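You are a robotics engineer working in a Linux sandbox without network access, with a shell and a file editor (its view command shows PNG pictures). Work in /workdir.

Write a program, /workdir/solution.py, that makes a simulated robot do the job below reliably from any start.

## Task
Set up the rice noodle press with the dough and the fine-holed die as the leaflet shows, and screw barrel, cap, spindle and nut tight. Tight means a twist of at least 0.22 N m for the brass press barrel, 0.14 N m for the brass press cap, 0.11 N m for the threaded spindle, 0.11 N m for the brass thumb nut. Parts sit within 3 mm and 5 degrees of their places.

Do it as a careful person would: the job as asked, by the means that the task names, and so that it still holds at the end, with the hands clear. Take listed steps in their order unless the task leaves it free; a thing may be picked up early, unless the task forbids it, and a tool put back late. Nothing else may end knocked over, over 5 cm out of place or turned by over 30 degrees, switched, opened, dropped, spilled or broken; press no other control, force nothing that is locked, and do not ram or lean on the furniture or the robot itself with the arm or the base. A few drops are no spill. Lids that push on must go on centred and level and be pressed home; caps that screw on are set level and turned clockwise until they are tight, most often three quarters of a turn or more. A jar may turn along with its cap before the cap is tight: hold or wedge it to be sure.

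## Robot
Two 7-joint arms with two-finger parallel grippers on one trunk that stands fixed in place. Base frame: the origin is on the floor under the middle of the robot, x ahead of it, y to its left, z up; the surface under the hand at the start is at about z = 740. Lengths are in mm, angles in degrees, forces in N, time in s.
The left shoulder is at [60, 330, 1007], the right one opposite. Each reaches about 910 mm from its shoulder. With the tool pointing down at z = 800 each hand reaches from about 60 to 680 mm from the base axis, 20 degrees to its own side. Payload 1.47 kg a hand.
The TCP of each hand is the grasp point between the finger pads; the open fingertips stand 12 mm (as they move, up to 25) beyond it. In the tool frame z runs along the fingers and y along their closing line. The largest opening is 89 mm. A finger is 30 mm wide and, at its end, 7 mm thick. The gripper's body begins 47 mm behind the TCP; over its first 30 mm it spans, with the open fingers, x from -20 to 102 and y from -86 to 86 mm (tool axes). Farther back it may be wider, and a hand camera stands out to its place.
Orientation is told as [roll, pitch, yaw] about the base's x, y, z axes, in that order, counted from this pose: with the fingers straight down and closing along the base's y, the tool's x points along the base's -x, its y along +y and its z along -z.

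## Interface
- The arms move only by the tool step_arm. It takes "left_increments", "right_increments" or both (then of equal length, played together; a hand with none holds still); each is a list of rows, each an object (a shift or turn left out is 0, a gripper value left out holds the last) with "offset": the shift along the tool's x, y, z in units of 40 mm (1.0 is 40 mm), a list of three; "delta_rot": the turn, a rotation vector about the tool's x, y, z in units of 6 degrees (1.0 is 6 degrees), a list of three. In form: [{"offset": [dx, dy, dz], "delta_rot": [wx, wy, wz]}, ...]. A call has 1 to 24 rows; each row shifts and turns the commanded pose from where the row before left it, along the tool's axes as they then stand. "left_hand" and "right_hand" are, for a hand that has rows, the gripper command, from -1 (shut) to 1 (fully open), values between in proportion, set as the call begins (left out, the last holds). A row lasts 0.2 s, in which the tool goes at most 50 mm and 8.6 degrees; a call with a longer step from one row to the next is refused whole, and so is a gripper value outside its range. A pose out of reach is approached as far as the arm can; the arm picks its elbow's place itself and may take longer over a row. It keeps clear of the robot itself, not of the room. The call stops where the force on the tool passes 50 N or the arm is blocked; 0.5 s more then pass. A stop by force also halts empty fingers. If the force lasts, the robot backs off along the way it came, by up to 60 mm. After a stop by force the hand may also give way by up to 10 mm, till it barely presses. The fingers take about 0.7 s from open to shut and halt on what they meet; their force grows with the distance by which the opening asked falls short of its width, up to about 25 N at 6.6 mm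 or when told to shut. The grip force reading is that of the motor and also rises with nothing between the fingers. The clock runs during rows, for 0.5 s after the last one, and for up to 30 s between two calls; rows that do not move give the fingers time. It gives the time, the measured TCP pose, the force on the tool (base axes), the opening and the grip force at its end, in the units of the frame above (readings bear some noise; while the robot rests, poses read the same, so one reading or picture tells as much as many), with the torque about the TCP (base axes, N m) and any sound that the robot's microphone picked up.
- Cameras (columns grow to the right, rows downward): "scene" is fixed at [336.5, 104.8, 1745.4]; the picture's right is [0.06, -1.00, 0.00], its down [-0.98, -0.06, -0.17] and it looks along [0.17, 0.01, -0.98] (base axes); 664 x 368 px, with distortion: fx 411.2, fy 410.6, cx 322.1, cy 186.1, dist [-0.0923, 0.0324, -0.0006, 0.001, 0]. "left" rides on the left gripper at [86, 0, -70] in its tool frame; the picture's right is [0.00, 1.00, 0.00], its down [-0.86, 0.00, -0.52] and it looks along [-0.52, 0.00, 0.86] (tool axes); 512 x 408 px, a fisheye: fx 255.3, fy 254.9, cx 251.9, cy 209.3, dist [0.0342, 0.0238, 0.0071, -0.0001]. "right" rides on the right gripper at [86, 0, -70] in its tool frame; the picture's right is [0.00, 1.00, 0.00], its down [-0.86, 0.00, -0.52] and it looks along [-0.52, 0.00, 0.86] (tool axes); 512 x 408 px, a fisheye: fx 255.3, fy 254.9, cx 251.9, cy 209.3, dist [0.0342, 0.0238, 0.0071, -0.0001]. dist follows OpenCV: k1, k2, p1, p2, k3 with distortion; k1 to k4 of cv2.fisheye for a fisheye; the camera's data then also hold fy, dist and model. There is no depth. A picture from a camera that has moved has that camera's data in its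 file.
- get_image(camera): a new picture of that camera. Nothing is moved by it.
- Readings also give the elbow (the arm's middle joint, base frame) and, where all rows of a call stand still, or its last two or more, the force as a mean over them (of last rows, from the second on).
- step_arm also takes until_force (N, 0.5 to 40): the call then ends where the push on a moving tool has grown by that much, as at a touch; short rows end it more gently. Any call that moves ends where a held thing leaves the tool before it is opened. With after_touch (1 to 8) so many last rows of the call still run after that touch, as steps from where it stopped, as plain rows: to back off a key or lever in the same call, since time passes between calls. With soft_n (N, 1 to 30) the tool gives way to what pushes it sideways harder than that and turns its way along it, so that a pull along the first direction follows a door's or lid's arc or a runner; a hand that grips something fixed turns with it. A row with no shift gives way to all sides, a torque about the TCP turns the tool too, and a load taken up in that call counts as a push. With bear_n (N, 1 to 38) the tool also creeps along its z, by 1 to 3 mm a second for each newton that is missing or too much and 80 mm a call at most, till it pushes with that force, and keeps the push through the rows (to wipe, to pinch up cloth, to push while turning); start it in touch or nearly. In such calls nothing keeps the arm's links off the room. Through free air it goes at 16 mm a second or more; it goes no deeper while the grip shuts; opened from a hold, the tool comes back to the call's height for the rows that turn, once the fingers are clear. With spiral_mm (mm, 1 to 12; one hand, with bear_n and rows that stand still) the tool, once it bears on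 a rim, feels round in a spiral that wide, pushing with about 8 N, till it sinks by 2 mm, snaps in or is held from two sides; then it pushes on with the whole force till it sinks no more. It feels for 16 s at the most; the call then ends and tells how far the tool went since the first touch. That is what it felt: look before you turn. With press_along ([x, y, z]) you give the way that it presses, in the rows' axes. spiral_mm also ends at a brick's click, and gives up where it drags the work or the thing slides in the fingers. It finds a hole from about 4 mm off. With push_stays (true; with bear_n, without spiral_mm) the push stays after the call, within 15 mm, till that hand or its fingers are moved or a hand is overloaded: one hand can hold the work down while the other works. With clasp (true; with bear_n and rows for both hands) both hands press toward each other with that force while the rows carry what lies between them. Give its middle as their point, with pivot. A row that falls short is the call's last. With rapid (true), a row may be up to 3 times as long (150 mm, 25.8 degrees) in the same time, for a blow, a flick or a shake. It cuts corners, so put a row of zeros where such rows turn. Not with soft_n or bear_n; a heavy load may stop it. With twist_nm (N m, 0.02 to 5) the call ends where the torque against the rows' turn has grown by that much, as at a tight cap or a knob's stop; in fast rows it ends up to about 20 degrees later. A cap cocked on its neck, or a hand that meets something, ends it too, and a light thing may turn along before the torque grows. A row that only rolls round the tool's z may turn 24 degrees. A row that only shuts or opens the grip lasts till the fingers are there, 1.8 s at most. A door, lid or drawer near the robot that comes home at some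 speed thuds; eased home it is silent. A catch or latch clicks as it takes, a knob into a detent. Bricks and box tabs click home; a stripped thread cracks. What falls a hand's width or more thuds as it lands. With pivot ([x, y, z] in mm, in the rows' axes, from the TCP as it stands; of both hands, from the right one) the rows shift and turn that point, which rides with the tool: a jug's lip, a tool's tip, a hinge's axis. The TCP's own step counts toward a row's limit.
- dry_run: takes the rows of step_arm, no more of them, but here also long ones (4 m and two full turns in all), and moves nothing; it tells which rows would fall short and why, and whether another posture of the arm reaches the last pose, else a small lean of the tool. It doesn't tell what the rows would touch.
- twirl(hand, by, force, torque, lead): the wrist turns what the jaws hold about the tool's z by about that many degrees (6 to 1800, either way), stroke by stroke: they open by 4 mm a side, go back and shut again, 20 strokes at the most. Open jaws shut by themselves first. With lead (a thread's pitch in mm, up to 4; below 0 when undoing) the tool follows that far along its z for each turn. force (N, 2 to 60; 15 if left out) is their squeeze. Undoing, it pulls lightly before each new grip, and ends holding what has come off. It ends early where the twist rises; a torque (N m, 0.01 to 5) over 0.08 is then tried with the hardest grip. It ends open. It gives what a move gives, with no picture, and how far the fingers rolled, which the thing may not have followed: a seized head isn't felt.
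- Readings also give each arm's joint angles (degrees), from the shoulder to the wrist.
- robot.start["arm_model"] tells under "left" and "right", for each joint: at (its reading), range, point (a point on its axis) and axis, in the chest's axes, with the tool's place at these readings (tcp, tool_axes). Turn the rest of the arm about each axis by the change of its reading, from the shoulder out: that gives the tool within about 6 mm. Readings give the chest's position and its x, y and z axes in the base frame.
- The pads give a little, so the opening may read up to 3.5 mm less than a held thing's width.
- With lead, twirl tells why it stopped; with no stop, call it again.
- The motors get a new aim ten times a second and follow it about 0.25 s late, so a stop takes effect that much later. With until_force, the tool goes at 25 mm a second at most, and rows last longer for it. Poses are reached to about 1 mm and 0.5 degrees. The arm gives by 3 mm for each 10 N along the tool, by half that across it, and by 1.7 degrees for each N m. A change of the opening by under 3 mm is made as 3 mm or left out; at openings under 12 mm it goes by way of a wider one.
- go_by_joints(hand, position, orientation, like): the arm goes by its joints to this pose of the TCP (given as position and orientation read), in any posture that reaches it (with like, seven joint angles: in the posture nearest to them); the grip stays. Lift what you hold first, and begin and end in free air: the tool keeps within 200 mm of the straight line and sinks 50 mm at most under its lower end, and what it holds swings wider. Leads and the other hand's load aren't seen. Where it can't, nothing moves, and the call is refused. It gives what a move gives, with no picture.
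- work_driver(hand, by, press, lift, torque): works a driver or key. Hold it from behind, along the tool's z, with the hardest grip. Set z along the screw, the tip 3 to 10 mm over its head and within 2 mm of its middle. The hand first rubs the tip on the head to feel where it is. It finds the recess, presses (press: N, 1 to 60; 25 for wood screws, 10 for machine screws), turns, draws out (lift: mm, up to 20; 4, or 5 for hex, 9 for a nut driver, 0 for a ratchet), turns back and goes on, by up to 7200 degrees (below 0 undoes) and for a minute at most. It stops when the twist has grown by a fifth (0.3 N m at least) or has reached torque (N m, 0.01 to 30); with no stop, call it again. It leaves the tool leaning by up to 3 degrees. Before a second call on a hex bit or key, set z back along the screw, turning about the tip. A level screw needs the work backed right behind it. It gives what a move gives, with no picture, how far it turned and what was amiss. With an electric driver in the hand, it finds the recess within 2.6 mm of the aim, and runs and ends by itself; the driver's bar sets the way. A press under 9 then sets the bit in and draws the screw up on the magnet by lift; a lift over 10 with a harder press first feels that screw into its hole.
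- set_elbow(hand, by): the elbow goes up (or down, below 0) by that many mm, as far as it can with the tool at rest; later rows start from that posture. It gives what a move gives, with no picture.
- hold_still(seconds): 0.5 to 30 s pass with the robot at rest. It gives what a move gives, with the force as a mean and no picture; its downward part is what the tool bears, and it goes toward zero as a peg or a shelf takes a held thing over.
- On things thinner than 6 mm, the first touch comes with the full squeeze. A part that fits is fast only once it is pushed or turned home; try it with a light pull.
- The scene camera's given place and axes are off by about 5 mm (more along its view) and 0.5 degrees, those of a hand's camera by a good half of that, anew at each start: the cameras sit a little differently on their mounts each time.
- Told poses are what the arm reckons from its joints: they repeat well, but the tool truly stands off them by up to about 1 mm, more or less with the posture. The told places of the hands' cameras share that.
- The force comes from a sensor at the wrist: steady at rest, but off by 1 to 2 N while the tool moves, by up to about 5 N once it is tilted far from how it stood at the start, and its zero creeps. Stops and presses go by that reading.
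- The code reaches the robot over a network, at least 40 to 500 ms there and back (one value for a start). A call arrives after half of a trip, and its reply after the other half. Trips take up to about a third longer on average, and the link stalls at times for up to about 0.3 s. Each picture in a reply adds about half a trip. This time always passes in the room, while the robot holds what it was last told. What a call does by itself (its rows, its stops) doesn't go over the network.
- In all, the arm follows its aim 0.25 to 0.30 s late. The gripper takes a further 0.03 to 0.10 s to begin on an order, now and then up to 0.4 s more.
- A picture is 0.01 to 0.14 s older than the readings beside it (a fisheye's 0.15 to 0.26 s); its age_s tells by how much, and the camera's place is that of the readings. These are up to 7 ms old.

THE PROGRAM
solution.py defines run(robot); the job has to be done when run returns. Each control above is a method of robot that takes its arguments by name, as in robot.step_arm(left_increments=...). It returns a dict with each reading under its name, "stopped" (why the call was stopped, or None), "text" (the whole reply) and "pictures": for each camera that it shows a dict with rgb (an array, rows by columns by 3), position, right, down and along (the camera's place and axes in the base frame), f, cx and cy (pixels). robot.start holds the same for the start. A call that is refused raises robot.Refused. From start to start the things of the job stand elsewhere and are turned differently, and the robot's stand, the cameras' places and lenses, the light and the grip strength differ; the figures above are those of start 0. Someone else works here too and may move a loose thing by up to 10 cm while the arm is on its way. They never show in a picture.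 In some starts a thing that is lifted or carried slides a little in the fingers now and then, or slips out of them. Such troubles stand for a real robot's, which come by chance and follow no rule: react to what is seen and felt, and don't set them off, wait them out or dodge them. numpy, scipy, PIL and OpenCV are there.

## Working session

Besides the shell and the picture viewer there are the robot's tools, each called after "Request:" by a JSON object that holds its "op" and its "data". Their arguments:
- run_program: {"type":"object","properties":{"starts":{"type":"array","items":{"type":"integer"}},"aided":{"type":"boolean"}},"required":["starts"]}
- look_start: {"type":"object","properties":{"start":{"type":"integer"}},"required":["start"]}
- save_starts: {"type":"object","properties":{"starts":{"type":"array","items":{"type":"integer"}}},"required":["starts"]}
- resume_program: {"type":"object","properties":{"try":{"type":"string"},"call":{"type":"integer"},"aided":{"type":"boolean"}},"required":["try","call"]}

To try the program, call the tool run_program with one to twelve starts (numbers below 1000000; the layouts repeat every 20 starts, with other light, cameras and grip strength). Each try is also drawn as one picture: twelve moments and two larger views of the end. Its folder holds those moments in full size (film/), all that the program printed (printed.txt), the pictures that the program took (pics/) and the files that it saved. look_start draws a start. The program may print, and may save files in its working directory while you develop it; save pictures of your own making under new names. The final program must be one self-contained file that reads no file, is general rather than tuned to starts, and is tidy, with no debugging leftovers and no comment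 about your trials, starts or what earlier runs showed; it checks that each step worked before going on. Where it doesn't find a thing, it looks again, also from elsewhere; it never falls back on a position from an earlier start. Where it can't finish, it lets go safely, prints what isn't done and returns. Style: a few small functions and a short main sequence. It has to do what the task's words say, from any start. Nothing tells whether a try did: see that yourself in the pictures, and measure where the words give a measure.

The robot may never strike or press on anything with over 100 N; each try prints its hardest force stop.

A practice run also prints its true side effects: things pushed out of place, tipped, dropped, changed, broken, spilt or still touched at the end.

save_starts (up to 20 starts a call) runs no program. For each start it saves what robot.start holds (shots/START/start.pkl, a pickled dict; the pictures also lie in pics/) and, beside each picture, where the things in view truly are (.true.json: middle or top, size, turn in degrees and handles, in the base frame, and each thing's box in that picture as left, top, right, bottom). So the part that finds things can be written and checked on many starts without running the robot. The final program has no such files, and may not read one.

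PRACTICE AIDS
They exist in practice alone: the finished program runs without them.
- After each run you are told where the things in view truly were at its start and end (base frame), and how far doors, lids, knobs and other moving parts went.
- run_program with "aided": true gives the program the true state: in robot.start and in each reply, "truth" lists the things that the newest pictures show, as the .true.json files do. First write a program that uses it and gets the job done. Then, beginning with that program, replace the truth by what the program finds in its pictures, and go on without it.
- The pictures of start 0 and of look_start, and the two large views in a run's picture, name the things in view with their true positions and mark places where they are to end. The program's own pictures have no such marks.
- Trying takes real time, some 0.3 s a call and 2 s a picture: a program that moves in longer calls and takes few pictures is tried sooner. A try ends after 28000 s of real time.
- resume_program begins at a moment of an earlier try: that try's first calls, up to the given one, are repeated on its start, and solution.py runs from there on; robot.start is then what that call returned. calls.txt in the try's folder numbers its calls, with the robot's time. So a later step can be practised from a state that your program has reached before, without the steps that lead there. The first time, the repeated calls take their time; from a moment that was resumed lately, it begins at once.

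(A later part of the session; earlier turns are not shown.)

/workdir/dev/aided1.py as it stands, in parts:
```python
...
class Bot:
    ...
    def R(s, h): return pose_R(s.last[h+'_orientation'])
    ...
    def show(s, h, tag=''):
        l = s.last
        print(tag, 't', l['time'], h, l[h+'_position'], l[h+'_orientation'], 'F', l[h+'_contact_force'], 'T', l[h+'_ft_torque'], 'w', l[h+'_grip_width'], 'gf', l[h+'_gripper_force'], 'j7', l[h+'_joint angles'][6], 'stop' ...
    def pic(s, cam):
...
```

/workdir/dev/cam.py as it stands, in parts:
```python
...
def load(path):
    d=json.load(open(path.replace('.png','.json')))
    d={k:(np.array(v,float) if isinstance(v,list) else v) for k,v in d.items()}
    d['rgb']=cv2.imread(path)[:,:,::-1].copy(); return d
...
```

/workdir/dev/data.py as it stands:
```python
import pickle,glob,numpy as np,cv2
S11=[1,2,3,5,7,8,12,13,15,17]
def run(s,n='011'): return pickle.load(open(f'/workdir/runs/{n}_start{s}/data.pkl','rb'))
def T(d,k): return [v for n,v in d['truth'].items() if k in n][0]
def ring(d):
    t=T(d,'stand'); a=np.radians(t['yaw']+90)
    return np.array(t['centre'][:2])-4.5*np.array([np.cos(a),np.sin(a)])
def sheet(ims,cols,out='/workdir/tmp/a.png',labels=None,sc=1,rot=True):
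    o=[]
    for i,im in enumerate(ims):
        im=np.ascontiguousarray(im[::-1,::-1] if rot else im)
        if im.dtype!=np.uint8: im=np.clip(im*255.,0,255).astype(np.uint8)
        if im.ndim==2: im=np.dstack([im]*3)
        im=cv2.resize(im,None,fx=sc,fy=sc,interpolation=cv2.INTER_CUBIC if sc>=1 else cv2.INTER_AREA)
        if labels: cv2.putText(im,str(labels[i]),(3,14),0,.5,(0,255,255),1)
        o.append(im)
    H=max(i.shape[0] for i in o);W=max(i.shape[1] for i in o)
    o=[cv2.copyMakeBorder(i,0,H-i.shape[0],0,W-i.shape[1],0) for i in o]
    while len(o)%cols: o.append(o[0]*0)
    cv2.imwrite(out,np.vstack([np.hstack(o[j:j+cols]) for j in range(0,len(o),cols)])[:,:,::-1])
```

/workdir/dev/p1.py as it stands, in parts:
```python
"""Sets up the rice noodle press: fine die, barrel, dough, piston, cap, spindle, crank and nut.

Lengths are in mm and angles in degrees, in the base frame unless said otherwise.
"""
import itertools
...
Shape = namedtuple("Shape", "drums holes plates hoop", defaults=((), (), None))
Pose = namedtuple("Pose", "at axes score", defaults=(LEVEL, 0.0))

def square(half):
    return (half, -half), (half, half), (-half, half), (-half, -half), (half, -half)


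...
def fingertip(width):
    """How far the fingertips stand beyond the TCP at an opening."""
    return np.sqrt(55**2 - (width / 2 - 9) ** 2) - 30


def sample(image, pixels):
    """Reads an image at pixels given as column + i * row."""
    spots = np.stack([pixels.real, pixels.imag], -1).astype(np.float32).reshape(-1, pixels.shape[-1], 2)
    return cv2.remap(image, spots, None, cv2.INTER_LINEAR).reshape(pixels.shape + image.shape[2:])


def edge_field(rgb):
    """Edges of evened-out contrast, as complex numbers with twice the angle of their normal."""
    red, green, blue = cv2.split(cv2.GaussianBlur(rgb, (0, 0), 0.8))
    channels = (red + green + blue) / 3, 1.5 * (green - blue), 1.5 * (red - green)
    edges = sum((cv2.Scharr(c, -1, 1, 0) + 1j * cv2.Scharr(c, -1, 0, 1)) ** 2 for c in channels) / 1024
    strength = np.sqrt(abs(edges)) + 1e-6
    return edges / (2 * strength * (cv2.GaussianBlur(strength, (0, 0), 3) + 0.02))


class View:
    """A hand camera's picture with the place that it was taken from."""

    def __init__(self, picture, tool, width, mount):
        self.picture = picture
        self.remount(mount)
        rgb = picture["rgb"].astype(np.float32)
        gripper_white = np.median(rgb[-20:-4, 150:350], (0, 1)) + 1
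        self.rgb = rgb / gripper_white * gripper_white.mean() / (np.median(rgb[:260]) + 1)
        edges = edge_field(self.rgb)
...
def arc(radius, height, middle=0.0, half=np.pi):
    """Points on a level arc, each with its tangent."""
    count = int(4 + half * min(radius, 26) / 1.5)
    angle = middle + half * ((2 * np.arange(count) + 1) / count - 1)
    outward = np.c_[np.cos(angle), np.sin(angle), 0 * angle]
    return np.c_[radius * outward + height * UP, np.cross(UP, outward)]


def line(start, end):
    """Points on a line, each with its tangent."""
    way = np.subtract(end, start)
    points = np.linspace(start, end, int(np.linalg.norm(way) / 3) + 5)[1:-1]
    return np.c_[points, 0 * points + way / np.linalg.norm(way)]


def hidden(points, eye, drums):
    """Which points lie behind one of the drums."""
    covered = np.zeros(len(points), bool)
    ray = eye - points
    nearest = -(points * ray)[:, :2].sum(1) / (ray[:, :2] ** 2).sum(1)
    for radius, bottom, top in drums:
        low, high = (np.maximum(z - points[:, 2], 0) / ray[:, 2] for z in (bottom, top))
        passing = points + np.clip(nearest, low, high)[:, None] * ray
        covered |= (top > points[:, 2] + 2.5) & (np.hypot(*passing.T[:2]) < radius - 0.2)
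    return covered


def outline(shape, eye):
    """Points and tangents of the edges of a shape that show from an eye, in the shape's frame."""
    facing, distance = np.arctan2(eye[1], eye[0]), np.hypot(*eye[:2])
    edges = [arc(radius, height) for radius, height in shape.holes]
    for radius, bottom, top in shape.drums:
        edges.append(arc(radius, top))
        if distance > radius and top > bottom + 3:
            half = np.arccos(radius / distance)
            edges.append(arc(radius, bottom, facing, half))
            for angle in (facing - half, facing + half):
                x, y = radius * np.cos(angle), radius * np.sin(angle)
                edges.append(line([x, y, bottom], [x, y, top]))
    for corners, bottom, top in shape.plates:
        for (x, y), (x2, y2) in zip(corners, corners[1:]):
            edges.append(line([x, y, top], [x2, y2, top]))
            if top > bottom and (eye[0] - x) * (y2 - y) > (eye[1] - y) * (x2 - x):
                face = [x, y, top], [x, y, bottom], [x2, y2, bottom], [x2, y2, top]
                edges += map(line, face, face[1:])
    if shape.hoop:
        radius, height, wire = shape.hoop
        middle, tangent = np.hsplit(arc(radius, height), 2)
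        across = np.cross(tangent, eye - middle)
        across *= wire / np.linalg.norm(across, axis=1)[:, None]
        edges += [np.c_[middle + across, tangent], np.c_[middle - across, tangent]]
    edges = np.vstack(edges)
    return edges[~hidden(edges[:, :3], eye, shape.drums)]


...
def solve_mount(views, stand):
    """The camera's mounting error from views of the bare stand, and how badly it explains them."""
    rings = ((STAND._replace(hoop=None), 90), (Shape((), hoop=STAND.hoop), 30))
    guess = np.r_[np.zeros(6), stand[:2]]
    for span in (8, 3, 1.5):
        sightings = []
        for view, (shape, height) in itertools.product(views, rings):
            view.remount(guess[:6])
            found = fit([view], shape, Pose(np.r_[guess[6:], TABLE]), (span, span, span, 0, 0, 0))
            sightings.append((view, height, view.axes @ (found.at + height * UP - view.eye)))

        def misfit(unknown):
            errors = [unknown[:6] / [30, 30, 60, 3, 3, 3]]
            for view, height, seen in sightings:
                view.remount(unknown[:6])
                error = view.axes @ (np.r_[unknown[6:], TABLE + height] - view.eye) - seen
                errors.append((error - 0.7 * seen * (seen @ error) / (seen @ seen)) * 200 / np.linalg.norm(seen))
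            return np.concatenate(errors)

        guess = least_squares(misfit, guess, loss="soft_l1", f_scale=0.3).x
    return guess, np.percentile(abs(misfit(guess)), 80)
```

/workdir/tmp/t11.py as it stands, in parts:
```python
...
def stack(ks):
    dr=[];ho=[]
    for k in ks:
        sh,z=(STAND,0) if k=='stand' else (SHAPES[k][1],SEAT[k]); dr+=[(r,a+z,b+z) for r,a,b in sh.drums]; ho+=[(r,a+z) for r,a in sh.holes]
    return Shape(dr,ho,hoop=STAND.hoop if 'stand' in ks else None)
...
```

```bash
cd /workdir; sed -n 80,110p runs/006_start0/solution.py | cut -c1-220; cut -c1-300 runs/006_start0/printed.txt | tail -40; grep -B3 -A6 "gripped cap" runs/011_start17/printed.txt | cut -c1-300; tail -12 runs/011_start17/calls.txt; grep -A14 "touch barrel" runs/011_start8/printed.txt | cut -c1-250
```

```text
    h='left'
    b.step(h,[{}]); b.pic('scene')
    c=np.r_[ring(b),0]
    d=b.T('barrel')['centre']
    b.move(h,[d[0],d[1],890],[0,0,0],grip=75)
    fine(b,h,[d[0],d[1],810],[0,0,0]); b.show(h)
    b.grip(h,0); b.show(h,'gripped'); snap(b,h)
    b.move(h,[d[0],d[1],925],[0,0,0]); b.step(h,[{}]*2); b.show(h)
    fine(b,h,c+[0,0,925],[0,0,90])
    fine(b,h,c+[0,0,907],[0,0,90]); snap(b,h); b.tr('barrel'); b.show(h)
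    down(b,h,20,4,1); b.show(h); snap(b,h); b.tr('barrel','stand')
    tail(b.step(h,[{}]*5,bear_n=6)); b.show(h)
    for i in range(4):
        rep=b.step(h,[{'delta_rot':[0,0,1]}]*5,bear_n=6,twist_nm=.3); b.show(h)
    snap(b,h); b.tr('barrel','stand')
    for i in range(4):
        rep=b.upd(robot.twirl(hand=h,by=180,force=25,torque=.3,lead=2)); tail(rep); b.show(h); snap(b,h); b.tr('barrel','stand')
        if rep['stopped']: break
 t 94.5 left [625.3, 240.5, 810.0] [0.0, 0.0, -0.1] F [0.0, 0.2, 0.1] T [-0.03, 0.01, 0.0] w 74.8 gf 0.0 j7 -136.5 stop None 
gripped t 96.3 left [625.3, 240.0, 810.1] [0.1, -0.1, 0.3] F [0.1, -0.4, 0.1] T [0.04, -0.01, 0.0] w 51.7 gf 24.7 j7 -136.1 stop None 
 t 99.7 left [625.8, 240.0, 925.2] [0.1, 0.1, -0.2] F [0.0, 0.0, -3.1] T [0.01, 0.0, 0.0] w 51.7 gf 24.8 j7 -140.5 stop None 
   TRUE brass press barrel [620.0, 88.0, 882.0] yaw 113.0 tilt 0 [837.0, 927.0]
 t 104.5 left [620.4, 88.6, 906.8] [0.1, -0.1, 89.8] F [-0.1, 0.3, -2.9] T [-0.04, -0.01, 0.0] w 51.7 gf 25.4 j7 -43.9 stop None 
 t 107.2 left [621.1, 88.7, 899.0] [0.1, 0.0, 89.8] F [0.1, 0.2, -2.5] T [-0.03, 0.0, 0.0] w 51.7 gf 24.9 j7 -43.6 stop stopped in row 10 (left hand): the force on the tool changed by as much as was asked; the commanded pose now lies on the row's line, as far along as the tool got 
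   TRUE three-legged press stand [625.0, 89.0, 787.0] yaw -87.0 tilt 0 [740.0, 834.0]
   TRUE brass press barrel [621.0, 88.0, 874.0] yaw 113.0 tilt 0 [829.0, 919.0]
    >> ["left joints allow a turn about the tool's z of: [140.0, -220.0]"]
 t 109.8 left [621.1, 88.7, 899.0] [0.1, 0.0, 89.8] F [-1.7, 1.6, 2.8] T [-0.02, 0.08, 0.0] w 51.7 gf 25.1 j7 -43.6 stop None 
 t 111.4 left [621.3, 88.6, 898.8] [0.1, -0.2, 60.0] F [1.9, -0.5, 3.0] T [0.05, 0.05, 0.05] w 51.7 gf 25.0 j7 -71.0 stop None 
 t 113.0 left [621.4, 88.4, 898.7] [0.1, -0.1, 29.8] F [1.9, -0.1, 3.0] T [0.04, 0.03, 0.03] w 51.7 gf 24.7 j7 -99.3 stop None 
 t 114.7 left [621.5, 88.2, 898.5] [0.1, 0.1, -0.2] F [2.8, 0.2, 2.3] T [-0.01, -0.02, 0.03] w 51.7 gf 24.8 j7 -127.9 stop None 
 t 116.3 left [621.4, 88.0, 898.2] [0.0, -0.2, -30.1] F [3.4, -1.7, 3.3] T [-0.05, -0.05, 0.04] w 51.7 gf 25.0 j7 -156.3 stop None 
   TRUE three-legged press stand [625.0, 89.0, 787.0] yaw -87.0 tilt 0 [740.0, 834.0]
   TRUE brass press barrel [621.0, 88.0, 873.0] yaw -6.0 tilt 0 [828.0, 918.0]
    >> ['fingers rolled: 180.0', 'strokes: 2']
 t 134.4 left [620.6, 88.5, 897.5] [0.3, -0.2, -30.3] F [0.0, 0.2, 0.1] T [-0.04, 0.0, 0.0] w 65.3 gf 0.1 j7 -154.1 stop None 
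   TRUE three-legged press stand [625.0, 89.0, 787.0] yaw -87.0 tilt 0 [740.0, 834.0]
   TRUE brass press barrel [621.0, 88.0, 872.0] yaw 174.0 tilt 0 [827.0, 917.0]
    >> ['fingers rolled: 180.0', 'strokes: 2']
 t 152.6 left [621.2, 88.1, 896.6] [0.1, -0.3, -30.2] F [0.1, 0.0, 0.2] T [0.0, 0.01, 0.01] w 65.3 gf 0.0 j7 -153.9 stop None 
   TRUE three-legged press stand [625.0, 89.0, 787.0] yaw -87.0 tilt 0 [740.0, 834.0]
   TRUE brass press barrel [621.0, 88.0, 871.0] yaw -6.0 tilt 0 [826.0, 916.0]
    >> ['fingers rolled: 180.0', 'strokes: 2']
 t 170.7 left [620.4, 88.6, 895.8] [0.2, -0.1, -30.3] F [-0.2, 0.0, 0.0] T [0.0, -0.03, 0.0] w 65.3 gf 0.0 j7 -153.8 stop None 
   TRUE three-legged press stand [625.0, 89.0, 787.0] yaw -87.0 tilt 0 [740.0, 834.0]
   TRUE brass press barrel [621.0, 88.0, 870.0] yaw 174.0 tilt 0 [825.0, 915.0]
    >> ['fingers rolled: 180.0', 'strokes: 2']
 t 188.9 left [621.2, 88.1, 895.2] [0.0, -0.2, -30.2] F [-0.1, 0.1, 0.2] T [-0.02, -0.01, 0.01] w 65.3 gf 0.2 j7 -153.8 stop None 
   TRUE three-legged press stand [625.0, 89.0, 787.0] yaw -87.0 tilt 0 [740.0, 834.0]
   TRUE brass press barrel [621.0, 88.0, 869.0] yaw -5.0 tilt 0 [824.0, 914.0]
above piston rel [-0.97 -0.73 27.4 ] tilt 0 [604.0, -12.0, 937.0] [922.0, 953.0] w 19.6 gf 28.1 t 222.9
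 t 228.8 left [602.2, -12.5, 938.3] [-0.1, 0.2, 31.4] F [0.1, 0.3, -1.6] T [-0.05, 0.02, 0.0] w 19.6 gf 28.1 j7 -103.7 stop None 
   TRUE steel piston [603.0, -12.0, 893.0] yaw -67.0 tilt 0 [878.0, 908.0]
gripped cap rel [ 0.02 -0.27  6.1 ] tilt 0 [680.0, -163.0, 757.0] [740.0, 774.0] w 59.6 gf 28.3 t 254.1
lifted cap rel [ 1.06  0.88 54.9 ] tilt 0 [679.0, -165.0, 757.0] [740.0, 774.0] w 0.0 gf 22.2 t 257.5
above cap rel [ -75.67 -152.4   193.13] tilt 0 [679.0, -165.0, 757.0] [740.0, 774.0] w 0.0 gf 22.3 t 265.5
Traceback (most recent call last):
153 250.4 s get_image
154 252.2 s step_arm
155 254.1 s step_arm
156 254.5 s get_image
157 256.2 s step_arm
158 257.5 s step_arm
159 257.9 s get_image
160 260.1 s step_arm
161 263.1 s step_arm
162 264.3 s step_arm
163 265.5 s step_arm
164 266.1 s get_image
touch barrel t 86.2 left [550.4, 29.7, 901.0] [-0.1, -0.2, -32.2] F [0.3, -0.5, -2.3] T [0.12, -0.1, -0.05] w 51.1 gf 20.6 j7 144.0 stop stopped in row 5 (left hand): the force on the tool changed by as much 
stroke 294 t 90.0 left [550.4, 29.2, 899.1] [-0.1, -0.1, 34.0] F [0.5, -0.9, 0.1] T [0.1, 0.03, 0.02] w 51.1 gf 20.9 j7 -124.6 stop None 
stroke 573 t 101.2 left [550.0, 29.4, 896.8] [-0.2, 0.3, 29.5] F [-1.9, -0.1, 3.3] T [0.08, 0.02, 0.03] w 51.1 gf 19.8 j7 -125.9 stop None 
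stroke 853 t 113.7 left [550.5, 29.3, 895.8] [0.0, -0.1, 25.1] F [-1.8, 0.5, 2.7] T [0.15, -0.02, 0.02] w 52.1 gf 21.0 j7 -127.2 stop None 
stroke 1020 t 124.0 left [550.8, 29.3, 894.4] [0.0, 0.2, 135.0] F [-1.0, -1.2, 3.3] T [0.03, 0.05, 0.02] w 51.5 gf 21.0 j7 -21.9 stop None 
  tighten barrel 1160 [-0.02, 0.03, 0.02, 0.02, 0.03, 0.23, 0.2, 0.06, 0.34, 0.21, 0.09, 0.27, 0.2, 0.06, 0.24, 0.18, 0.06]
 t 143.1 left [551.5, 28.9, 878.3] [0.0, -0.1, -4.9] F [1.5, -1.3, 4.2] T [0.12, -0.01, 0.06] w 51.5 gf 20.4 j7 -153.1 stop None 
  tighten barrel 1280 [0.19, 0.08, 0.26, 0.15, 0.07, 0.23, 0.16, 0.08, 0.22, 0.09, 0.24, 0.17, 0.06, 0.24, 0.08, 0.42]
 t 170.5 left [551.1, 30.0, 873.3] [0.0, 0.1, 179.2] F [-0.1, -0.8, 6.4] T [0.63, 0.35, 0.42] w 52.1 gf 21.4 j7 21.3 stop None 
   TRUE three-legged press stand [555.0, 30.0, 787.0] yaw -91.0 tilt 0 [740.0, 834.0]
   TRUE brass press barrel [551.0, 30.0, 868.0] yaw -58.0 tilt 0 [823.0, 913.0]
   TRUE brass press barrel [551.0, 30.0, 868.0] yaw -58.0 tilt 0 [823.0, 913.0]
gripped dough rel [-0.01 -0.11 35.9 ] tilt 0 [447.0, 177.0, 771.0] [744.0, 799.0] w 35.6 gf 3.5 t 190.0
lifted dough rel [-0.4  -0.79 35.1 ] tilt 1 [447.0, 177.0, 955.0] [927.0, 983.0] w 35.6 gf 2.8 t 193.5
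above dough rel [ 1.09 -0.17 35.  ] tilt 2 [551.0, 31.0, 955.0] [926.0, 983.0] w 35.6 gf 3.3 t 198.2
```

```bash
cd /workdir; python - <<'E'
import pickle,numpy as np
from scipy.spatial.transform import Rotation as R
np.set_printoptions(precision=4,suppress=True,linewidth=200)
for k in range(20):
    s=pickle.load(open(f'/workdir/shots/{k}/start.pkl','rb'))
    o=[]
    for h in('left','right'):
        p=s['pictures'][h]; A=R.from_euler('xyz',s[h+'_orientation'],degrees=True).as_matrix()@np.diag([-1,1,-1])
        o+= [s[h+'_position'],s[h+'_orientation'][2],s[h+'_joint angles'][0],s[h+'_joint angles'][4],s[h+'_joint angles'][6],np.round(A.T@p['along'],3)]
    print(k,s['chest position'],*o)
E
for s in 1 2 3 5 7 8 13 15; do python - <<E
import sys; sys.path.insert(0,'dev')
from data import *
D=run($s)
print($s,[(d['tag'],(T(d,'crank')['yaw']-T(d,'spindle')['yaw']+45)%90-45,T(d,'crank')['tilt'],T(d,'nut')['foot_top_z'][0]) for d in D if d['tag'] in('done crank','set nut','end')], [(d['tag'],T(d,'cap')['foot_top_z'][0]) for d in D if 'done cap' in d['tag']])
E
done; grep -h -A1 "stroke\|regrip" runs/008_start0/printed.txt | grep "TRUE.*cap" | head
```

```text
0 [-0.1, 0.0, 1007.0] [400.9, 231.3, 1087.7] 0.0 83.9 -28.2 -135.2 [-0.518  0.     0.855] [379.6, -95.7, 1124.1] 0.0 47.3 -2.4 -141.5 [-0.518 -0.001  0.855]
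1 [-0.1, -0.0, 1007.1] [460.7, 184.2, 1030.1] 0.0 73.3 -12.0 -149.8 [-0.517  0.002  0.856] [414.9, -205.6, 1019.6] 0.2 79.5 -24.7 -138.4 [-0.516  0.     0.856]
2 [-0.1, 0.0, 1007.1] [348.0, 179.6, 1115.1] 0.0 52.1 -8.7 -142.8 [-0.517 -0.001  0.856] [370.7, -126.1, 1126.8] 0.0 60.0 -7.4 -139.4 [-0.516 -0.001  0.857]
3 [-0.0, -0.1, 1007.0] [396.9, 236.8, 1103.2] 0.1 35.4 -6.4 -157.9 [-0.517 -0.     0.856] [436.1, -155.1, 1066.6] 0.0 85.8 -17.0 -140.0 [-0.517  0.001  0.856]
4 [-0.1, 0.0, 1006.9] [400.8, 231.6, 1065.6] 0.1 82.7 -28.9 -135.1 [-0.516  0.001  0.857] [376.2, -110.2, 1118.2] -0.1 56.3 -5.2 -140.0 [-0.516  0.     0.857]
5 [0.1, -0.0, 1007.0] [382.9, 83.6, 1060.3] 0.1 37.7 -0.1 -142.5 [-0.517 -0.002  0.856] [405.0, -223.9, 1102.8] 0.0 78.6 -23.1 -139.6 [-0.517 -0.001  0.856]
6 [0.1, -0.1, 1007.1] [464.2, 244.2, 1049.6] 0.1 70.6 -16.7 -153.3 [-0.517  0.001  0.856] [420.8, -192.3, 1073.9] -0.1 81.5 -21.2 -139.2 [-0.516  0.001  0.856]
7 [-0.0, -0.0, 1007.1] [403.7, 226.1, 1104.0] 0.0 85.1 -27.0 -135.7 [-0.518 -0.001  0.855] [447.4, -118.1, 1038.0] 0.0 37.1 -1.1 -150.4 [-0.518 -0.001  0.856]
8 [-0.1, 0.1, 1006.9] [432.0, 165.9, 1034.9] -0.1 66.4 -11.3 -146.4 [-0.517  0.001  0.856] [442.8, -135.5, 1049.5] 0.0 60.1 -5.8 -148.0 [-0.518  0.     0.856]
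9 [0.1, -0.1, 1007.1] [419.6, 195.2, 1088.2] 0.0 38.0 -4.6 -155.0 [-0.515 -0.     0.857] [433.4, -161.6, 1054.6] 0.2 85.4 -18.4 -139.6 [-0.516 -0.001  0.857]
10 [-0.0, 0.0, 1006.9] [366.3, 136.8, 1106.5] 0.0 60.7 -8.8 -139.0 [-0.519 -0.     0.855] [390.5, -248.4, 1050.4] 0.0 74.4 -27.3 -138.7 [-0.519  0.     0.855]
11 [0.1, 0.2, 1007.0] [408.3, 216.7, 1092.7] 0.0 85.0 -26.3 -135.9 [-0.517  0.     0.856] [383.1, -82.4, 1122.9] 0.0 42.8 -1.1 -141.6 [-0.518 -0.     0.856]
12 [0.0, -0.1, 1007.0] [375.8, 109.8, 1079.0] 0.1 39.4 -1.2 -143.9 [-0.517 -0.001  0.856] [411.2, -212.0, 1052.8] 0.0 79.2 -24.0 -138.5 [-0.517 -0.002  0.856]
13 [-0.2, 0.0, 1007.0] [365.8, 139.7, 1092.1] 0.0 61.2 -9.4 -138.6 [-0.518  0.     0.855] [365.7, -140.4, 1129.4] 0.1 63.2 -9.4 -138.6 [-0.518 -0.     0.856]
14 [0.0, 0.2, 1006.9] [360.5, 152.9, 1099.9] 0.0 60.9 -10.2 -138.9 [-0.519  0.     0.855] [397.8, -236.4, 1100.2] 0.0 77.3 -24.3 -139.4 [-0.519  0.     0.855]
15 [-0.1, 0.1, 1006.9] [368.2, 133.0, 1089.5] 0.0 61.1 -8.9 -138.6 [-0.519  0.002  0.855] [427.1, -178.8, 1075.5] 0.0 83.2 -19.7 -139.5 [-0.518  0.002  0.855]
16 [-0.2, -0.2, 1006.8] [417.1, 200.1, 1034.3] 0.0 38.4 -5.5 -155.0 [-0.517  0.     0.856] [354.7, -167.7, 1104.1] -0.1 63.7 -12.5 -137.7 [-0.518  0.     0.856]
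17 [0.1, -0.1, 1006.9] [404.9, 224.0, 1051.6] -0.2 37.0 -6.8 -156.6 [-0.517  0.001  0.856] [367.3, -138.1, 1100.8] 0.0 58.1 -8.2 -139.8 [-0.517 -0.     0.856]
18 [-0.1, -0.1, 1007.0] [365.4, 140.8, 1095.3] 0.0 61.2 -9.4 -138.7 [-0.517  0.002  0.856] [369.5, -129.4, 1108.6] 0.1 58.2 -7.3 -139.8 [-0.518  0.001  0.856]
19 [-0.1, 0.0, 1006.9] [413.1, 207.9, 1043.8] 0.0 38.0 -5.9 -155.4 [-0.517 -0.     0.856] [436.0, -155.6, 1027.8] 0.0 83.1 -16.5 -140.9 [-0.517 -0.     0.856]
1 [('done crank', 0.0, 12, 740.0), ('set nut', 0.0, 12, 1004.0), ('end', -2.0, 6, 997.0)] [('done cap', 901.0)]
2 [('done crank', 0.0, 12, 740.0), ('set nut', 0.0, 12, 1001.0), ('end', -7.0, 1, 997.0)] [('done cap', 901.0)]
3 [('done crank', 0.0, 12, 740.0), ('set nut', 0.0, 12, 1004.0), ('end', -2.0, 6, 997.0)] [('done cap', 901.0)]
5 [('done crank', 1.0, 12, 740.0), ('set nut', 1.0, 12, 1001.0), ('end', -2.0, 7, 998.0)] [('done cap', 901.0)]
7 [('done crank', 0.0, 12, 740.0), ('set nut', 0.0, 12, 1001.0), ('end', -2.0, 6, 997.0)] [('done cap', 901.0)]
8 [('done crank', -1.0, 11, 740.0), ('set nut', -1.0, 11, 1001.0), ('end', -2.0, 6, 998.0)] [('done cap', 901.0)]
13 [('done crank', 0.0, 12, 740.0), ('set nut', 0.0, 12, 1001.0), ('end', -1.0, 7, 997.0)] [('done cap', 901.0)]
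15 [('done crank', 0.0, 12, 740.0), ('set nut', 0.0, 12, 1001.0), ('end', -1.0, 7, 997.0)] [('done cap', 901.0)]
```

```bash
cd /workdir; cat > dev/main.py <<'E'
"""Sets up the rice noodle press: fine die, barrel, dough, piston, cap, spindle, crank and nut.

Lengths are in mm and angles in degrees, in the base frame with heights counted from the table.
"""
import itertools
from collections import namedtuple

import cv2
import numpy as np
from numpy.linalg import norm
from scipy.optimize import least_squares
from scipy.signal import fftconvolve
from scipy.spatial.transform import Rotation

UP = np.array([0.0, 0.0, 1.0])
FLAT = 1 - UP
TABLE = 740 * UP
LEVEL = np.eye(3)
DOWN = np.diag([-1.0, 1.0, -1.0])
STILL = np.zeros(6)
WIDEST, WRIST_RANGE, REACH = 89, 150, 644
CAMERA_AT = np.array([86, 0, -70])
CAMERA_AXES = np.array([[0, 1, 0], [-0.8556, 0, -0.5177], [-0.5177, 0, 0.8556]])
CELL = 1.5
GRID = np.mgrid[210:870:CELL, -400:400:CELL, 0:1][..., 0].transpose(1, 2, 0)
CONVINCING = 0.26

Pose = namedtuple("Pose", "at axes score", defaults=(LEVEL, 0.0))

# A shape stands on its origin: drums (radius, bottom, top), round holes (radius, height),
# level polylines (corners, height) and a wire hoop (radius, height, wire radius).
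Shape = namedtuple("Shape", "drums holes lines hoop", defaults=((), (), None))
STAND = Shape([(34.45, 79, 93.6)], [(27.45, 93.6)], hoop=(69.2, 29.9, 4.25))
HUB = (55, 7), (19, 7.3), (9, 13), (-9, 13), (-13, 9), (-13, -9), (-9, -13), (9, -13), (19, -7.3), (55, -7)
SQUARE_HOLE = (4.85, -4.85), (4.85, 4.85), (-4.85, 4.85), (-4.85, -4.85), (4.85, -4.85)

# Heights of a part's underside: rest (as laid out), entry (where it meets the press or is let go) and
# seat (fitted). It is gripped across width with the fingertips at pinch above its underside.
# A threaded part takes so many turns from entry to seat and is tight at twist (N m).
Part = namedtuple("Part", "shape brass width pinch rest entry seat turns twist", defaults=(0, 0))
PARTS = {
    "die": Part(Shape([(25.6, 0, 3)]), True, 51, -1.2, 22, 95.2, 80),
    "barrel": Part(Shape([(26.2, 2, 78), (25.4, 87, 90)], [(23.2, 90)]), True, 52, 50, 0, 89, 83, 3, 0.22),
    "dough": Part(Shape([(20.1, 3, 52)]), False, 41, 39, 4, 136, 83),
    "piston": Part(Shape([(21.8, 0, 10), (9.7, 10, 29.7)]), False, 20, 17, 0, 157.5, 138),
    "cap": Part(Shape([(29.4, 0, 15.7), (14.5, 17, 34)], [(5.9, 32)]), True, 60, 3, 0, 167.4, 161, 3, 0.14),
    "spindle": Part(Shape([(5.6, 27, 62), (12, 62, 76), (2.8, 86, 97)]), False, 24, 54, 8, 186.3, 168, 3, 0.11),
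    "crank": Part(Shape([], lines=[(HUB, 10), (SQUARE_HOLE, 10)]), True, 24, 1.5, 0, 253, 244.4),
    "nut": Part(Shape([(12.6, 2, 14.8)], [(3.1, 14.8)]), True, 25, 6, 0, 260.7, 254.4, 5, 0.11),
}


class Trouble(Exception):
    """A step did not go as it should."""


# ---------------------------------------------------------------- geometry

def turn(vector):
    return Rotation.from_rotvec(vector, degrees=True).as_matrix()


def turn_between(axes, other):
    return Rotation.from_matrix(axes.T @ other).as_rotvec(degrees=True)


def heading(vector):
    return np.degrees(np.arctan2(vector[1], vector[0]))


def wrapped(angle, period=360):
    return (angle + period / 2) % period - period / 2


def apart(places, other):
    return norm((places - other)[..., :2], axis=-1)


def shifted(pose, shift):
    return Pose(pose.at + shift, pose.axes)


def at_least(pose, height):
    return shifted(pose, max(height - pose.at[2], 0) * UP)


def top_of(shape):
    return max(piece[-1] for piece in (*shape.drums, *shape.lines))


def fingertip(width):
    """How far the fingertips stand beyond the TCP at an opening."""
    return np.sqrt(55**2 - (width / 2 - 9) ** 2) - 30


# ---------------------------------------------------------------- seeing

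def sample(image, pixels):
    """Reads an image at pixels given as column + i * row."""
    spots = np.stack([pixels.real, pixels.imag], -1).astype(np.float32).reshape(-1, pixels.shape[-1], 2)
    return cv2.remap(image, spots, None, cv2.INTER_LINEAR).reshape(pixels.shape + image.shape[2:])


def edge_field(rgb):
    """Edges of evened-out contrast, as complex numbers with twice the angle of their normal."""
    red, green, blue = cv2.split(cv2.GaussianBlur(rgb, (0, 0), 0.8))
    channels = (red + green + blue) / 3, 1.5 * (green - blue), 1.5 * (red - green)
    edges = sum((cv2.Scharr(c, -1, 1, 0) + 1j * cv2.Scharr(c, -1, 0, 1)) ** 2 for c in channels) / 1024
    strength = np.sqrt(abs(edges)) + 1e-6
    return edges / (2 * strength * (cv2.GaussianBlur(strength, (0, 0), 3) + 0.02))


class View:
    """A hand camera's picture with the place that it was taken from."""

    def __init__(self, picture, tool, width, mount):
        self.picture, self.tool = picture, tool
        self.remount(mount)
        rgb = picture["rgb"].astype(np.float32)
        gripper_white = np.median(rgb[-20:-4, 150:350], (0, 1)) + 1
        self.rgb = rgb / gripper_white * gripper_white.mean() / (np.median(rgb[:260]) + 1)
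        edges = edge_field(self.rgb)
        self.edges = np.dstack([edges.real, edges.imag]).astype(np.float32)
        self.seen = np.zeros(rgb.shape[:2], np.float32)
        cv2.circle(self.seen, (round(picture["cx"]), round(picture["cy"])), 277, 1, -1)
        self.seen[:4] = self.seen[-55:] = self.seen[:, :4] = self.seen[:, -4:] = 0
        self.blank_fingers(width)

    def remount(self, mount):
        """Places the camera, off its nominal mount by a shift and a turn in its own axes."""
        nominal = CAMERA_AXES @ self.tool.axes.T
        self.eye = self.tool.at + self.tool.axes @ CAMERA_AT + mount[:3] @ nominal
        self.axes = turn(mount[3:]) @ nominal

    def pixels(self, points):
        lens = self.picture
        x, y, z = np.moveaxis((points - self.eye) @ self.axes.T, -1, 0)
        off_axis = np.hypot(x, y) + 1e-9
        angle = np.arctan2(off_axis, z)
        scale = angle * np.polyval([*lens["dist"][::-1], 1], angle**2) / off_axis
        return lens["cx"] + lens["f"] * scale * x + 1j * (lens["cy"] + lens["fy"] * scale * y)

    def blank(self, corners):
        """Leaves out what a convex thing hides."""
        spots = self.pixels(corners)
        hull = cv2.convexHull(np.int32([spots.real, spots.imag]).T)
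        cv2.fillConvexPoly(self.seen, hull, 0)
        cv2.polylines(self.seen, [hull], True, 0, 6)

    def blank_fingers(self, width):
        end = fingertip(width)
        finger = (0, end), (8, end), (22, end - 45), (0, end - 45)
        links = (0, end - 45), (24, end - 45), (45, -50), (0, -50)
        for side, section in itertools.product((-1, 1), (finger, links)):
            corners = np.array([(x, side * (width / 2 + y), z) for x in (-15, 15) for y, z in section])
            self.blank(self.tool.at + corners @ self.tool.axes.T)

    def shows(self, points):
        return sample(self.seen, self.pixels(points)) > 0.9

    def edge_match(self, points, tangents):
        spots = self.pixels(points)
        along = self.pixels(points + tangents) - spots
        along = (along / abs(along)) ** 2
        edges = sample(self.edges, spots)
        return -edges[..., 0] * along.real - edges[..., 1] * along.imag


def arc(radius, height, middle=0.0, half=np.pi):
    """Points on a level arc, each with its tangent."""
    count = int(4 + half * min(radius, 26) / 1.5)
    angle = middle + half * ((2 * np.arange(count) + 1) / count - 1)
    outward = np.c_[np.cos(angle), np.sin(angle), 0 * angle]
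    return np.c_[radius * outward + height * UP, np.cross(UP, outward)]


def line(start, end):
    """Points on a line, each with its tangent."""
    way = np.subtract(end, start)
    points = np.linspace(start, end, int(norm(way) / 3) + 5)[1:-1]
    return np.c_[points, 0 * points + way / norm(way)]


def hidden(points, eye, drums):
    """Which points lie behind one of the drums."""
    covered = np.zeros(len(points), bool)
    ray = eye - points
    nearest = -(points * ray)[:, :2].sum(1) / (ray[:, :2] ** 2).sum(1)
    for radius, bottom, top in drums:
        low, high = (np.maximum(z - points[:, 2], 0) / ray[:, 2] for z in (bottom, top))
        passing = points + np.clip(nearest, low, high)[:, None] * ray
        covered |= (top > points[:, 2] + 2.5) & (apart(passing, 0) < radius - 0.2)
    return covered


def outline(shape, eye):
    """Points and tangents of the edges of a shape that show from an eye, in the shape's frame."""
    facing, distance = np.arctan2(eye[1], eye[0]), apart(eye, 0)
    edges = [arc(radius, height) for radius, height in shape.holes]
    for radius, bottom, top in shape.drums:
        edges.append(arc(radius, top))
        if distance > radius and top > bottom + 3:
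            half = np.arccos(radius / distance)
            edges.append(arc(radius, bottom, facing, half))
            for angle in (facing - half, facing + half):
                x, y = radius * np.cos(angle), radius * np.sin(angle)
                edges.append(line([x, y, bottom], [x, y, top]))
    for corners, height in shape.lines:
        edges += [line([*start, height], [*end, height]) for start, end in itertools.pairwise(corners)]
    if shape.hoop:
        radius, height, wire = shape.hoop
        middle, tangent = np.hsplit(arc(radius, height), 2)
        across = np.cross(tangent, eye - middle)
        across *= wire / norm(across, axis=1)[:, None]
        edges += [np.c_[middle + across, tangent], np.c_[middle - across, tangent]]
    edges = np.vstack(edges)
    return edges[~hidden(edges[:, :3], eye, shape.drums)]


def fit(views, shape, pose, x=0, y=0, z=0, tilt=0, yaw=0):
    """The pose whose outline lies best on the views' edges, sought so far along and about a pose's axes."""
    for scale in (1, 0.4, 0.15, 0.05):
        steps = (np.linspace(-span, span, 9) * scale if span else [0] for span in (x, y, z, 0, tilt, yaw))
        moves = np.array(list(itertools.product(*steps)))
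        places, axes = pose.at + moves[:, :3] @ pose.axes.T, pose.axes @ turn(moves[:, 3:])
        total, count = -1e-6 * abs(moves).sum(1), 0
        for view in views:
            edges = outline(shape, (view.eye - pose.at) @ pose.axes)
            edges = edges[view.shows(pose.at + edges[:, :3] @ pose.axes.T)]
            if len(edges):
                points, tangents = (half @ axes.transpose(0, 2, 1) for half in np.hsplit(edges, 2))
                total += view.edge_match(places[:, None] + points, tangents).sum(1)
                count += len(edges)
        best = np.argmax(total)
        pose = Pose(places[best], axes[best], total[best] / (count + 10))
    return pose


def plane_edges(views, height):
    """The edges that the views show on a level plane over the table."""
    total, count = 0, 0.2
    for view in views:
        spots = view.pixels(GRID + height * UP)
        seen = sample(view.seen, spots)
        total, count = total + seen * edge_field(sample(view.rgb, spots)), count + seen
    return total / count


def search(views, shape, height, near=None):
    """The likeliest poses of an upright shape at a height, anywhere or near a place."""
    edges = outline(shape, 1e5 * UP)
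    levels = edges[:, 2].round()
    planes = {level: plane_edges(views, height + level) for level in set(levels)}
    yaws = np.arange(0, 360, 6 if shape.lines else 360)
    votes = np.zeros((len(yaws), *GRID.shape[:2]), np.float32)
    for (index, yaw), level in itertools.product(enumerate(yaws), planes):
        points, tangents = (half @ turn(yaw * UP).T for half in np.hsplit(edges[levels == level], 2))
        kernel = np.zeros((101, 101), np.complex64)
        np.add.at(kernel, tuple(np.int32(50.5 - points.T[:2] / CELL)), (tangents[:, 0] + 1j * tangents[:, 1]) ** 2)
        votes[index] += fftconvolve(planes[level], kernel, "same").real
    best, best_yaw = votes.max(0) * (near is None or apart(GRID, near) < 140), yaws[votes.argmax(0)]
    peaks = zip(*np.nonzero((best == cv2.dilate(best, np.ones((21, 21)))) & (best > 1)))
    guesses = [Pose(GRID[peak] + height * UP, turn(best_yaw[peak] * UP), best[peak]) for peak in peaks]
    return ranked(fit(views, shape, guess, 2, 2, yaw=4 if shape.lines else 0) for guess in ranked(guesses)[:8])


def ranked(poses):
    return sorted((pose for pose in poses if pose.score > CONVINCING), key=lambda pose: -pose.score)


def colour_fits(views, part, pose):
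    """Whether the views show brass, or else no colour at all, where a part would stand."""
    colours = []
    for view in views:
        inside = outline(part.shape, (view.eye - pose.at) @ pose.axes)[:, :3] * [0.8, 0.8, 1]
        points = pose.at + inside @ pose.axes.T
        colours.append(sample(view.rgb, view.pixels(points))[view.shows(points)])
    red, green, blue = np.vstack([*colours, [0, 1, 1]]).T + 0.05
    if part.brass:
        return np.percentile(1 - blue / green, 75) > 0.25 and np.median(red / green) > 0.9
    return abs(np.median(1 - blue / green)) < 0.12 and abs(np.median(1 - green / red)) < 0.15


def fine_holes(views, pose):
    """The most small dark holes that a view shows toward the rim of a die."""
    x, y = np.mgrid[-24:24:0.5, -24:24:0.5]
    counts = []
    for view in views:
        face = pose.at + np.dstack([x, y, 0 * x + 3])
        shade = sample(view.rgb[..., 1], view.pixels(face))
        dips = cv2.GaussianBlur(shade, (0, 0), 1) / cv2.GaussianBlur(shade + 0.01, (0, 0), 4)
        holes = (dips == cv2.erode(dips, np.ones((9, 9)))) & (dips < 0.95)
        counts.append(np.sum(holes & view.shows(face) & (abs(np.hypot(x, y) - 17) < 4.5)))
    return max(counts)


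def solve_mount(views, stand):
    """The camera's mounting error from views of the bare stand, and how badly it explains them."""
    rings = (STAND._replace(hoop=None), 90), (Shape([], hoop=STAND.hoop), 30)

    def misfit(unknown, sightings):
        errors = [unknown[:6] / [30, 30, 60, 3, 3, 3]]
        for view, height, seen in sightings:
            view.remount(unknown[:6])
            error = view.axes @ (np.r_[unknown[6:], height] - view.eye) - seen
            errors.append((error - 0.7 * seen * (seen @ error) / (seen @ seen)) * 200 / norm(seen))
        return np.concatenate(errors)

    guess = np.r_[STILL, stand[:2]]
    for span in (8, 3, 1.5):
        sightings = []
        for view, (shape, height) in itertools.product(views, rings):
            view.remount(guess[:6])
            found = fit([view], shape, Pose(np.r_[guess[6:], 0]), span, span, span)
            sightings.append((view, height, view.axes @ (found.at + height * UP - view.eye)))
        guess = least_squares(misfit, guess, loss="soft_l1", f_scale=0.3, args=[sightings]).x
    return guess[:6], np.percentile(abs(misfit(guess, sightings)), 80)


def bare_table(view, middle):
    """The mask of the pixels that show plain table, which is what most of those around a place do."""
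    shades = np.log(cv2.GaussianBlur(view.rgb, (0, 0), 1.5) + 0.05)
    hues = np.diff(shades)
    cells = GRID[::8, ::8]
    usual = np.median(sample(hues, view.pixels(cells))[(apart(cells, middle) < 220) & view.shows(cells)], 0)
    plain = (norm(hues - usual, axis=2) < 0.06) & (np.hypot(*np.gradient(shades[..., 1])) < 0.03)
    return cv2.morphologyEx(view.seen * plain, cv2.MORPH_OPEN, np.ones((5, 5)))


def map_clutter(views, middle):
    """Posts (x, y, top, radius) that fill the space through which no view shows bare table."""
    cells = GRID[::8, ::8].reshape(-1, 3)
    levels = cells + np.arange(0, 160, 10)[:, None, None] * UP
    free = np.any([sample(bare_table(view, middle), view.pixels(levels)) > 0.9 for view in views], 0)
    tops = 10 * np.cumprod(~free, 0).sum(0)
    low, high = np.percentile(cells[free[0]], [0.5, 99.5], axis=0)
    beside_table = np.any((cells < low) | (cells > high), 1)
    tops[beside_table] = 50
    return np.c_[cells[:, :2], tops, 0 * tops + 6][tops > 0]


# ---------------------------------------------------------------- moving

class Arm:
    """One arm with its latest readings. Its wrist angle counts anticlockwise from above."""

    def __init__(self, robot, hand):
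        self.robot, self.hand, self.side = robot, hand, 1 if hand == "left" else -1
        self.shoulder = np.add(robot.start["chest position"], robot.start["arm_model"][hand]["point"][0]) - TABLE
        self.mount = STILL
        self.read(robot.start)

    def read(self, reply):
        own = {name.removeprefix(f"{self.hand}_"): value for name, value in reply.items()}
        self.at = own["position"] - TABLE
        self.axes = Rotation.from_euler("xyz", own["orientation"], degrees=True).as_matrix() @ DOWN
        self.wrist = self.side * own["joint angles"][6]
        self.width, self.twist, self.stopped = own["grip_width"], own["ft_torque"][2], own["stopped"]

    def step(self, rows, opening=None, **options):
        """Plays rows of a shift and a turn in the tool's axes; tells why they were stopped, if so."""
        if opening is not None:
            options[f"{self.hand}_hand"] = 2 * min(opening / WIDEST, 1) - 1
        rows = [{"offset": (row[:3] / 40).tolist(), "delta_rot": (row[3:] / 6).tolist()} for row in rows]
        for first in range(0, len(rows), 24):
            self.read(self.robot.step_arm(**{f"{self.hand}_increments": rows[first:first + 24]}, **options))
            if self.stopped:
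                break
        return self.stopped

    def grip(self, opening):
        self.step([STILL], opening)

    def look(self):
        self.step([STILL])
        picture = self.robot.get_image(camera=self.hand)["pictures"][self.hand]
        return View(picture, Pose(self.at, self.axes), self.width, self.mount)

    def wrist_at(self, pose):
        now, then = (heading(tool.axes[:, 1]) - heading(tool.at - self.shoulder) for tool in (self, pose))
        return wrapped(self.wrist + then - now)

    def pointing_down(self, at, wrist):
        return Pose(at, turn((wrist - self.wrist_at(Pose(at, DOWN))) * UP) @ DOWN)

    def stretch(self, pose):
        """How far the wrist joint would be from the shoulder."""
        x, y, z = (pose.at - self.shoulder) @ pose.axes
        return np.hypot(np.hypot(x, y) - 76.3, z - 246.6)

    def within_reach(self, pose):
        inward = (self.shoulder - pose.at) * FLAT / apart(self.shoulder, pose.at)
        for _ in range(4):
            pose = shifted(pose, max(self.stretch(pose) - REACH, 0) * inward)
        return pose

    def between(self, start, goal, pace):
        """Poses up to a goal, turning the way that keeps the wrist in its range."""
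        first, last = (self.wrist_at(pose) + heading(pose.at - self.shoulder) for pose in (start, goal))
        way, swing = goal.at - start.at, (last - first) * UP
        lean = turn_between(turn(swing) @ start.axes, goal.axes)
        shares = np.linspace(0, 1, 2 + int(max(norm(way) / pace, (norm(swing) + norm(lean)) / 8.5)))[1:]
        return [Pose(start.at + share * way, turn(share * swing) @ start.axes @ turn(share * lean)) for share in shares]

    def move(self, *goals, pace=38, **options):
        """Goes through poses at so many mm a row, as near as the reach allows."""
        legs = itertools.pairwise([self, *goals])
        poses = [self] + [self.within_reach(pose) for start, goal in legs for pose in self.between(start, goal, pace)]
        rows = [np.r_[(b.at - a.at) @ a.axes, turn_between(a.axes, b.axes)] for a, b in itertools.pairwise(poses)]
        return self.step(rows, **options)

    def settle(self, goal, within=0.35):
        """Goes to a pose nearby and corrects until it is met closely."""
        if self.move(goal):
            raise Trouble(self.stopped)
        for _ in range(5):
            if apart(goal.at, self.at) < within and abs(goal.at[2] - self.at[2]) < 0.7:
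                return
            miss = np.r_[(goal.at - self.at) @ self.axes, turn_between(self.axes, goal.axes)]
            self.step([0.65 * miss, STILL])
        if norm(goal.at - self.at) > 2.5:
            raise Trouble("the hand does not get to its place")

    def lower(self, depth, pace=2.5, force=4):
        """Goes down until something is touched; tells whether it was."""
        return self.move(shifted(self, -depth * UP), pace=pace, until_force=force)

    def roll(self, angle, pace=24, **options):
        """Turns clockwise about the tool's axis at so many degrees a row; tells how far it got."""
        before, count = heading(self.axes[:, 1]), 1 + int(abs(angle) / pace)
        self.step([np.r_[0, 0, 0, 0, 0, angle / count]] * count, **options)
        return wrapped(before - heading(self.axes[:, 1]) - angle / 2) + angle / 2

    def balls(self, pose, opening):
        """Balls (x, y, z, radius) that cover the hand and the forearm."""
        half, end = opening / 2, fingertip(opening)
        finger = (9, half + 4, end - 4, 6), (-9, half + 4, end - 4, 6), (0, half + 10, end - 30, 15)
        body = (0, half + 25, -40, 17), (0, 66, -69, 22), (0, 25, -69, 22), (0, 30, -115, 45)
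        hand = np.array([(x, side * y, z, radius) for x, y, z, radius in finger + body for side in (-1, 1)]
                        + [(86, 0, -75, 22), (50, 0, -85, 15), (0, 0, -180, 50), (0, 0, -247, 65)])
        wrist = pose.at - 247 * pose.axes[:, 2]
        inward = (self.shoulder - wrist) * FLAT / apart(self.shoulder, wrist)
        forearm = [[*(wrist + along * inward), 85] for along in (80, 150, 220, 290)]
        return np.vstack([np.c_[pose.at + hand[:, :3] @ pose.axes.T, hand[:, 3]], forearm])


def gaps(balls, posts):
    """Each ball's distance from the nearest post."""
    beside = np.maximum(apart(balls[:, None], posts) - posts[:, 3], 0)
    above = np.maximum(balls[:, None, 2] - posts[:, 2], 0)
    return np.hypot(beside, above).min(1, initial=1000) - balls[:, 3]


class Bench:
    """The two arms and what is known of the things before them."""

    def __init__(self, robot):
        self.arms = [Arm(robot, "left"), Arm(robot, "right")]
        self.press, self.fitted = None, []
        self.loose, self.clutter = {}, None

    def posts(self, without, fitted):
        """The press and the loose parts as posts (x, y, top, radius)."""
        posts = [(*self.press[:2], 88, 85)]
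        posts += [(*self.press[:2], top, radius + 2) for radius, _, top in press_shape(fitted).drums]
        if "crank" in fitted:
            posts.append((*self.press[:2], skyline(fitted), 82))
        for name, (at, axes, _) in self.loose.items():
            if name != without and name not in fitted:
                posts += [(*at + top * UP, radius + 2) for radius, _, top in PARTS[name].shape.drums]
                if name == "crank":
                    posts += [(*at + axes @ spot, 15) for spot in ([0, 0, 10], [35, 0, 10], [72, 0, 50])]
        return np.array(posts)

    def travel(self, arm, goal, opening=None, overhang=25):
        """Sends the other arm aside, then crosses above everything and comes down at the goal."""
        for other in self.arms:
            if other is not arm and abs(other.at[1]) < 400:
                self.park(other)
        self.cross(arm, goal, opening, overhang)

    def park(self, arm):
        place = np.array([400, 450 * arm.side, 350])
        self.cross(arm, arm.pointing_down(place, np.clip(arm.wrist, -120, 120)), None, 25)

    def cross(self, arm, goal, opening, overhang):
        height = skyline(self.fitted) + overhang + 20
        over = arm.within_reach(at_least(goal, height))
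        if arm.at[2] < height - 10 and arm.move(at_least(arm, height)) or arm.move(over, opening=opening):
            raise Trouble(arm.stopped)
        if norm(arm.at - over.at) > 8 or norm(turn_between(arm.axes, over.axes)) > 8:
            orientation = Rotation.from_matrix(over.axes @ DOWN).as_euler("xyz", degrees=True).tolist()
            arm.read(arm.robot.go_by_joints(hand=arm.hand, position=(over.at + TABLE).tolist(), orientation=orientation))
        if goal.at[2] < height and arm.move(Pose(goal.at * FLAT + arm.at * UP, goal.axes), goal):
            raise Trouble(arm.stopped)


def press_shape(fitted):
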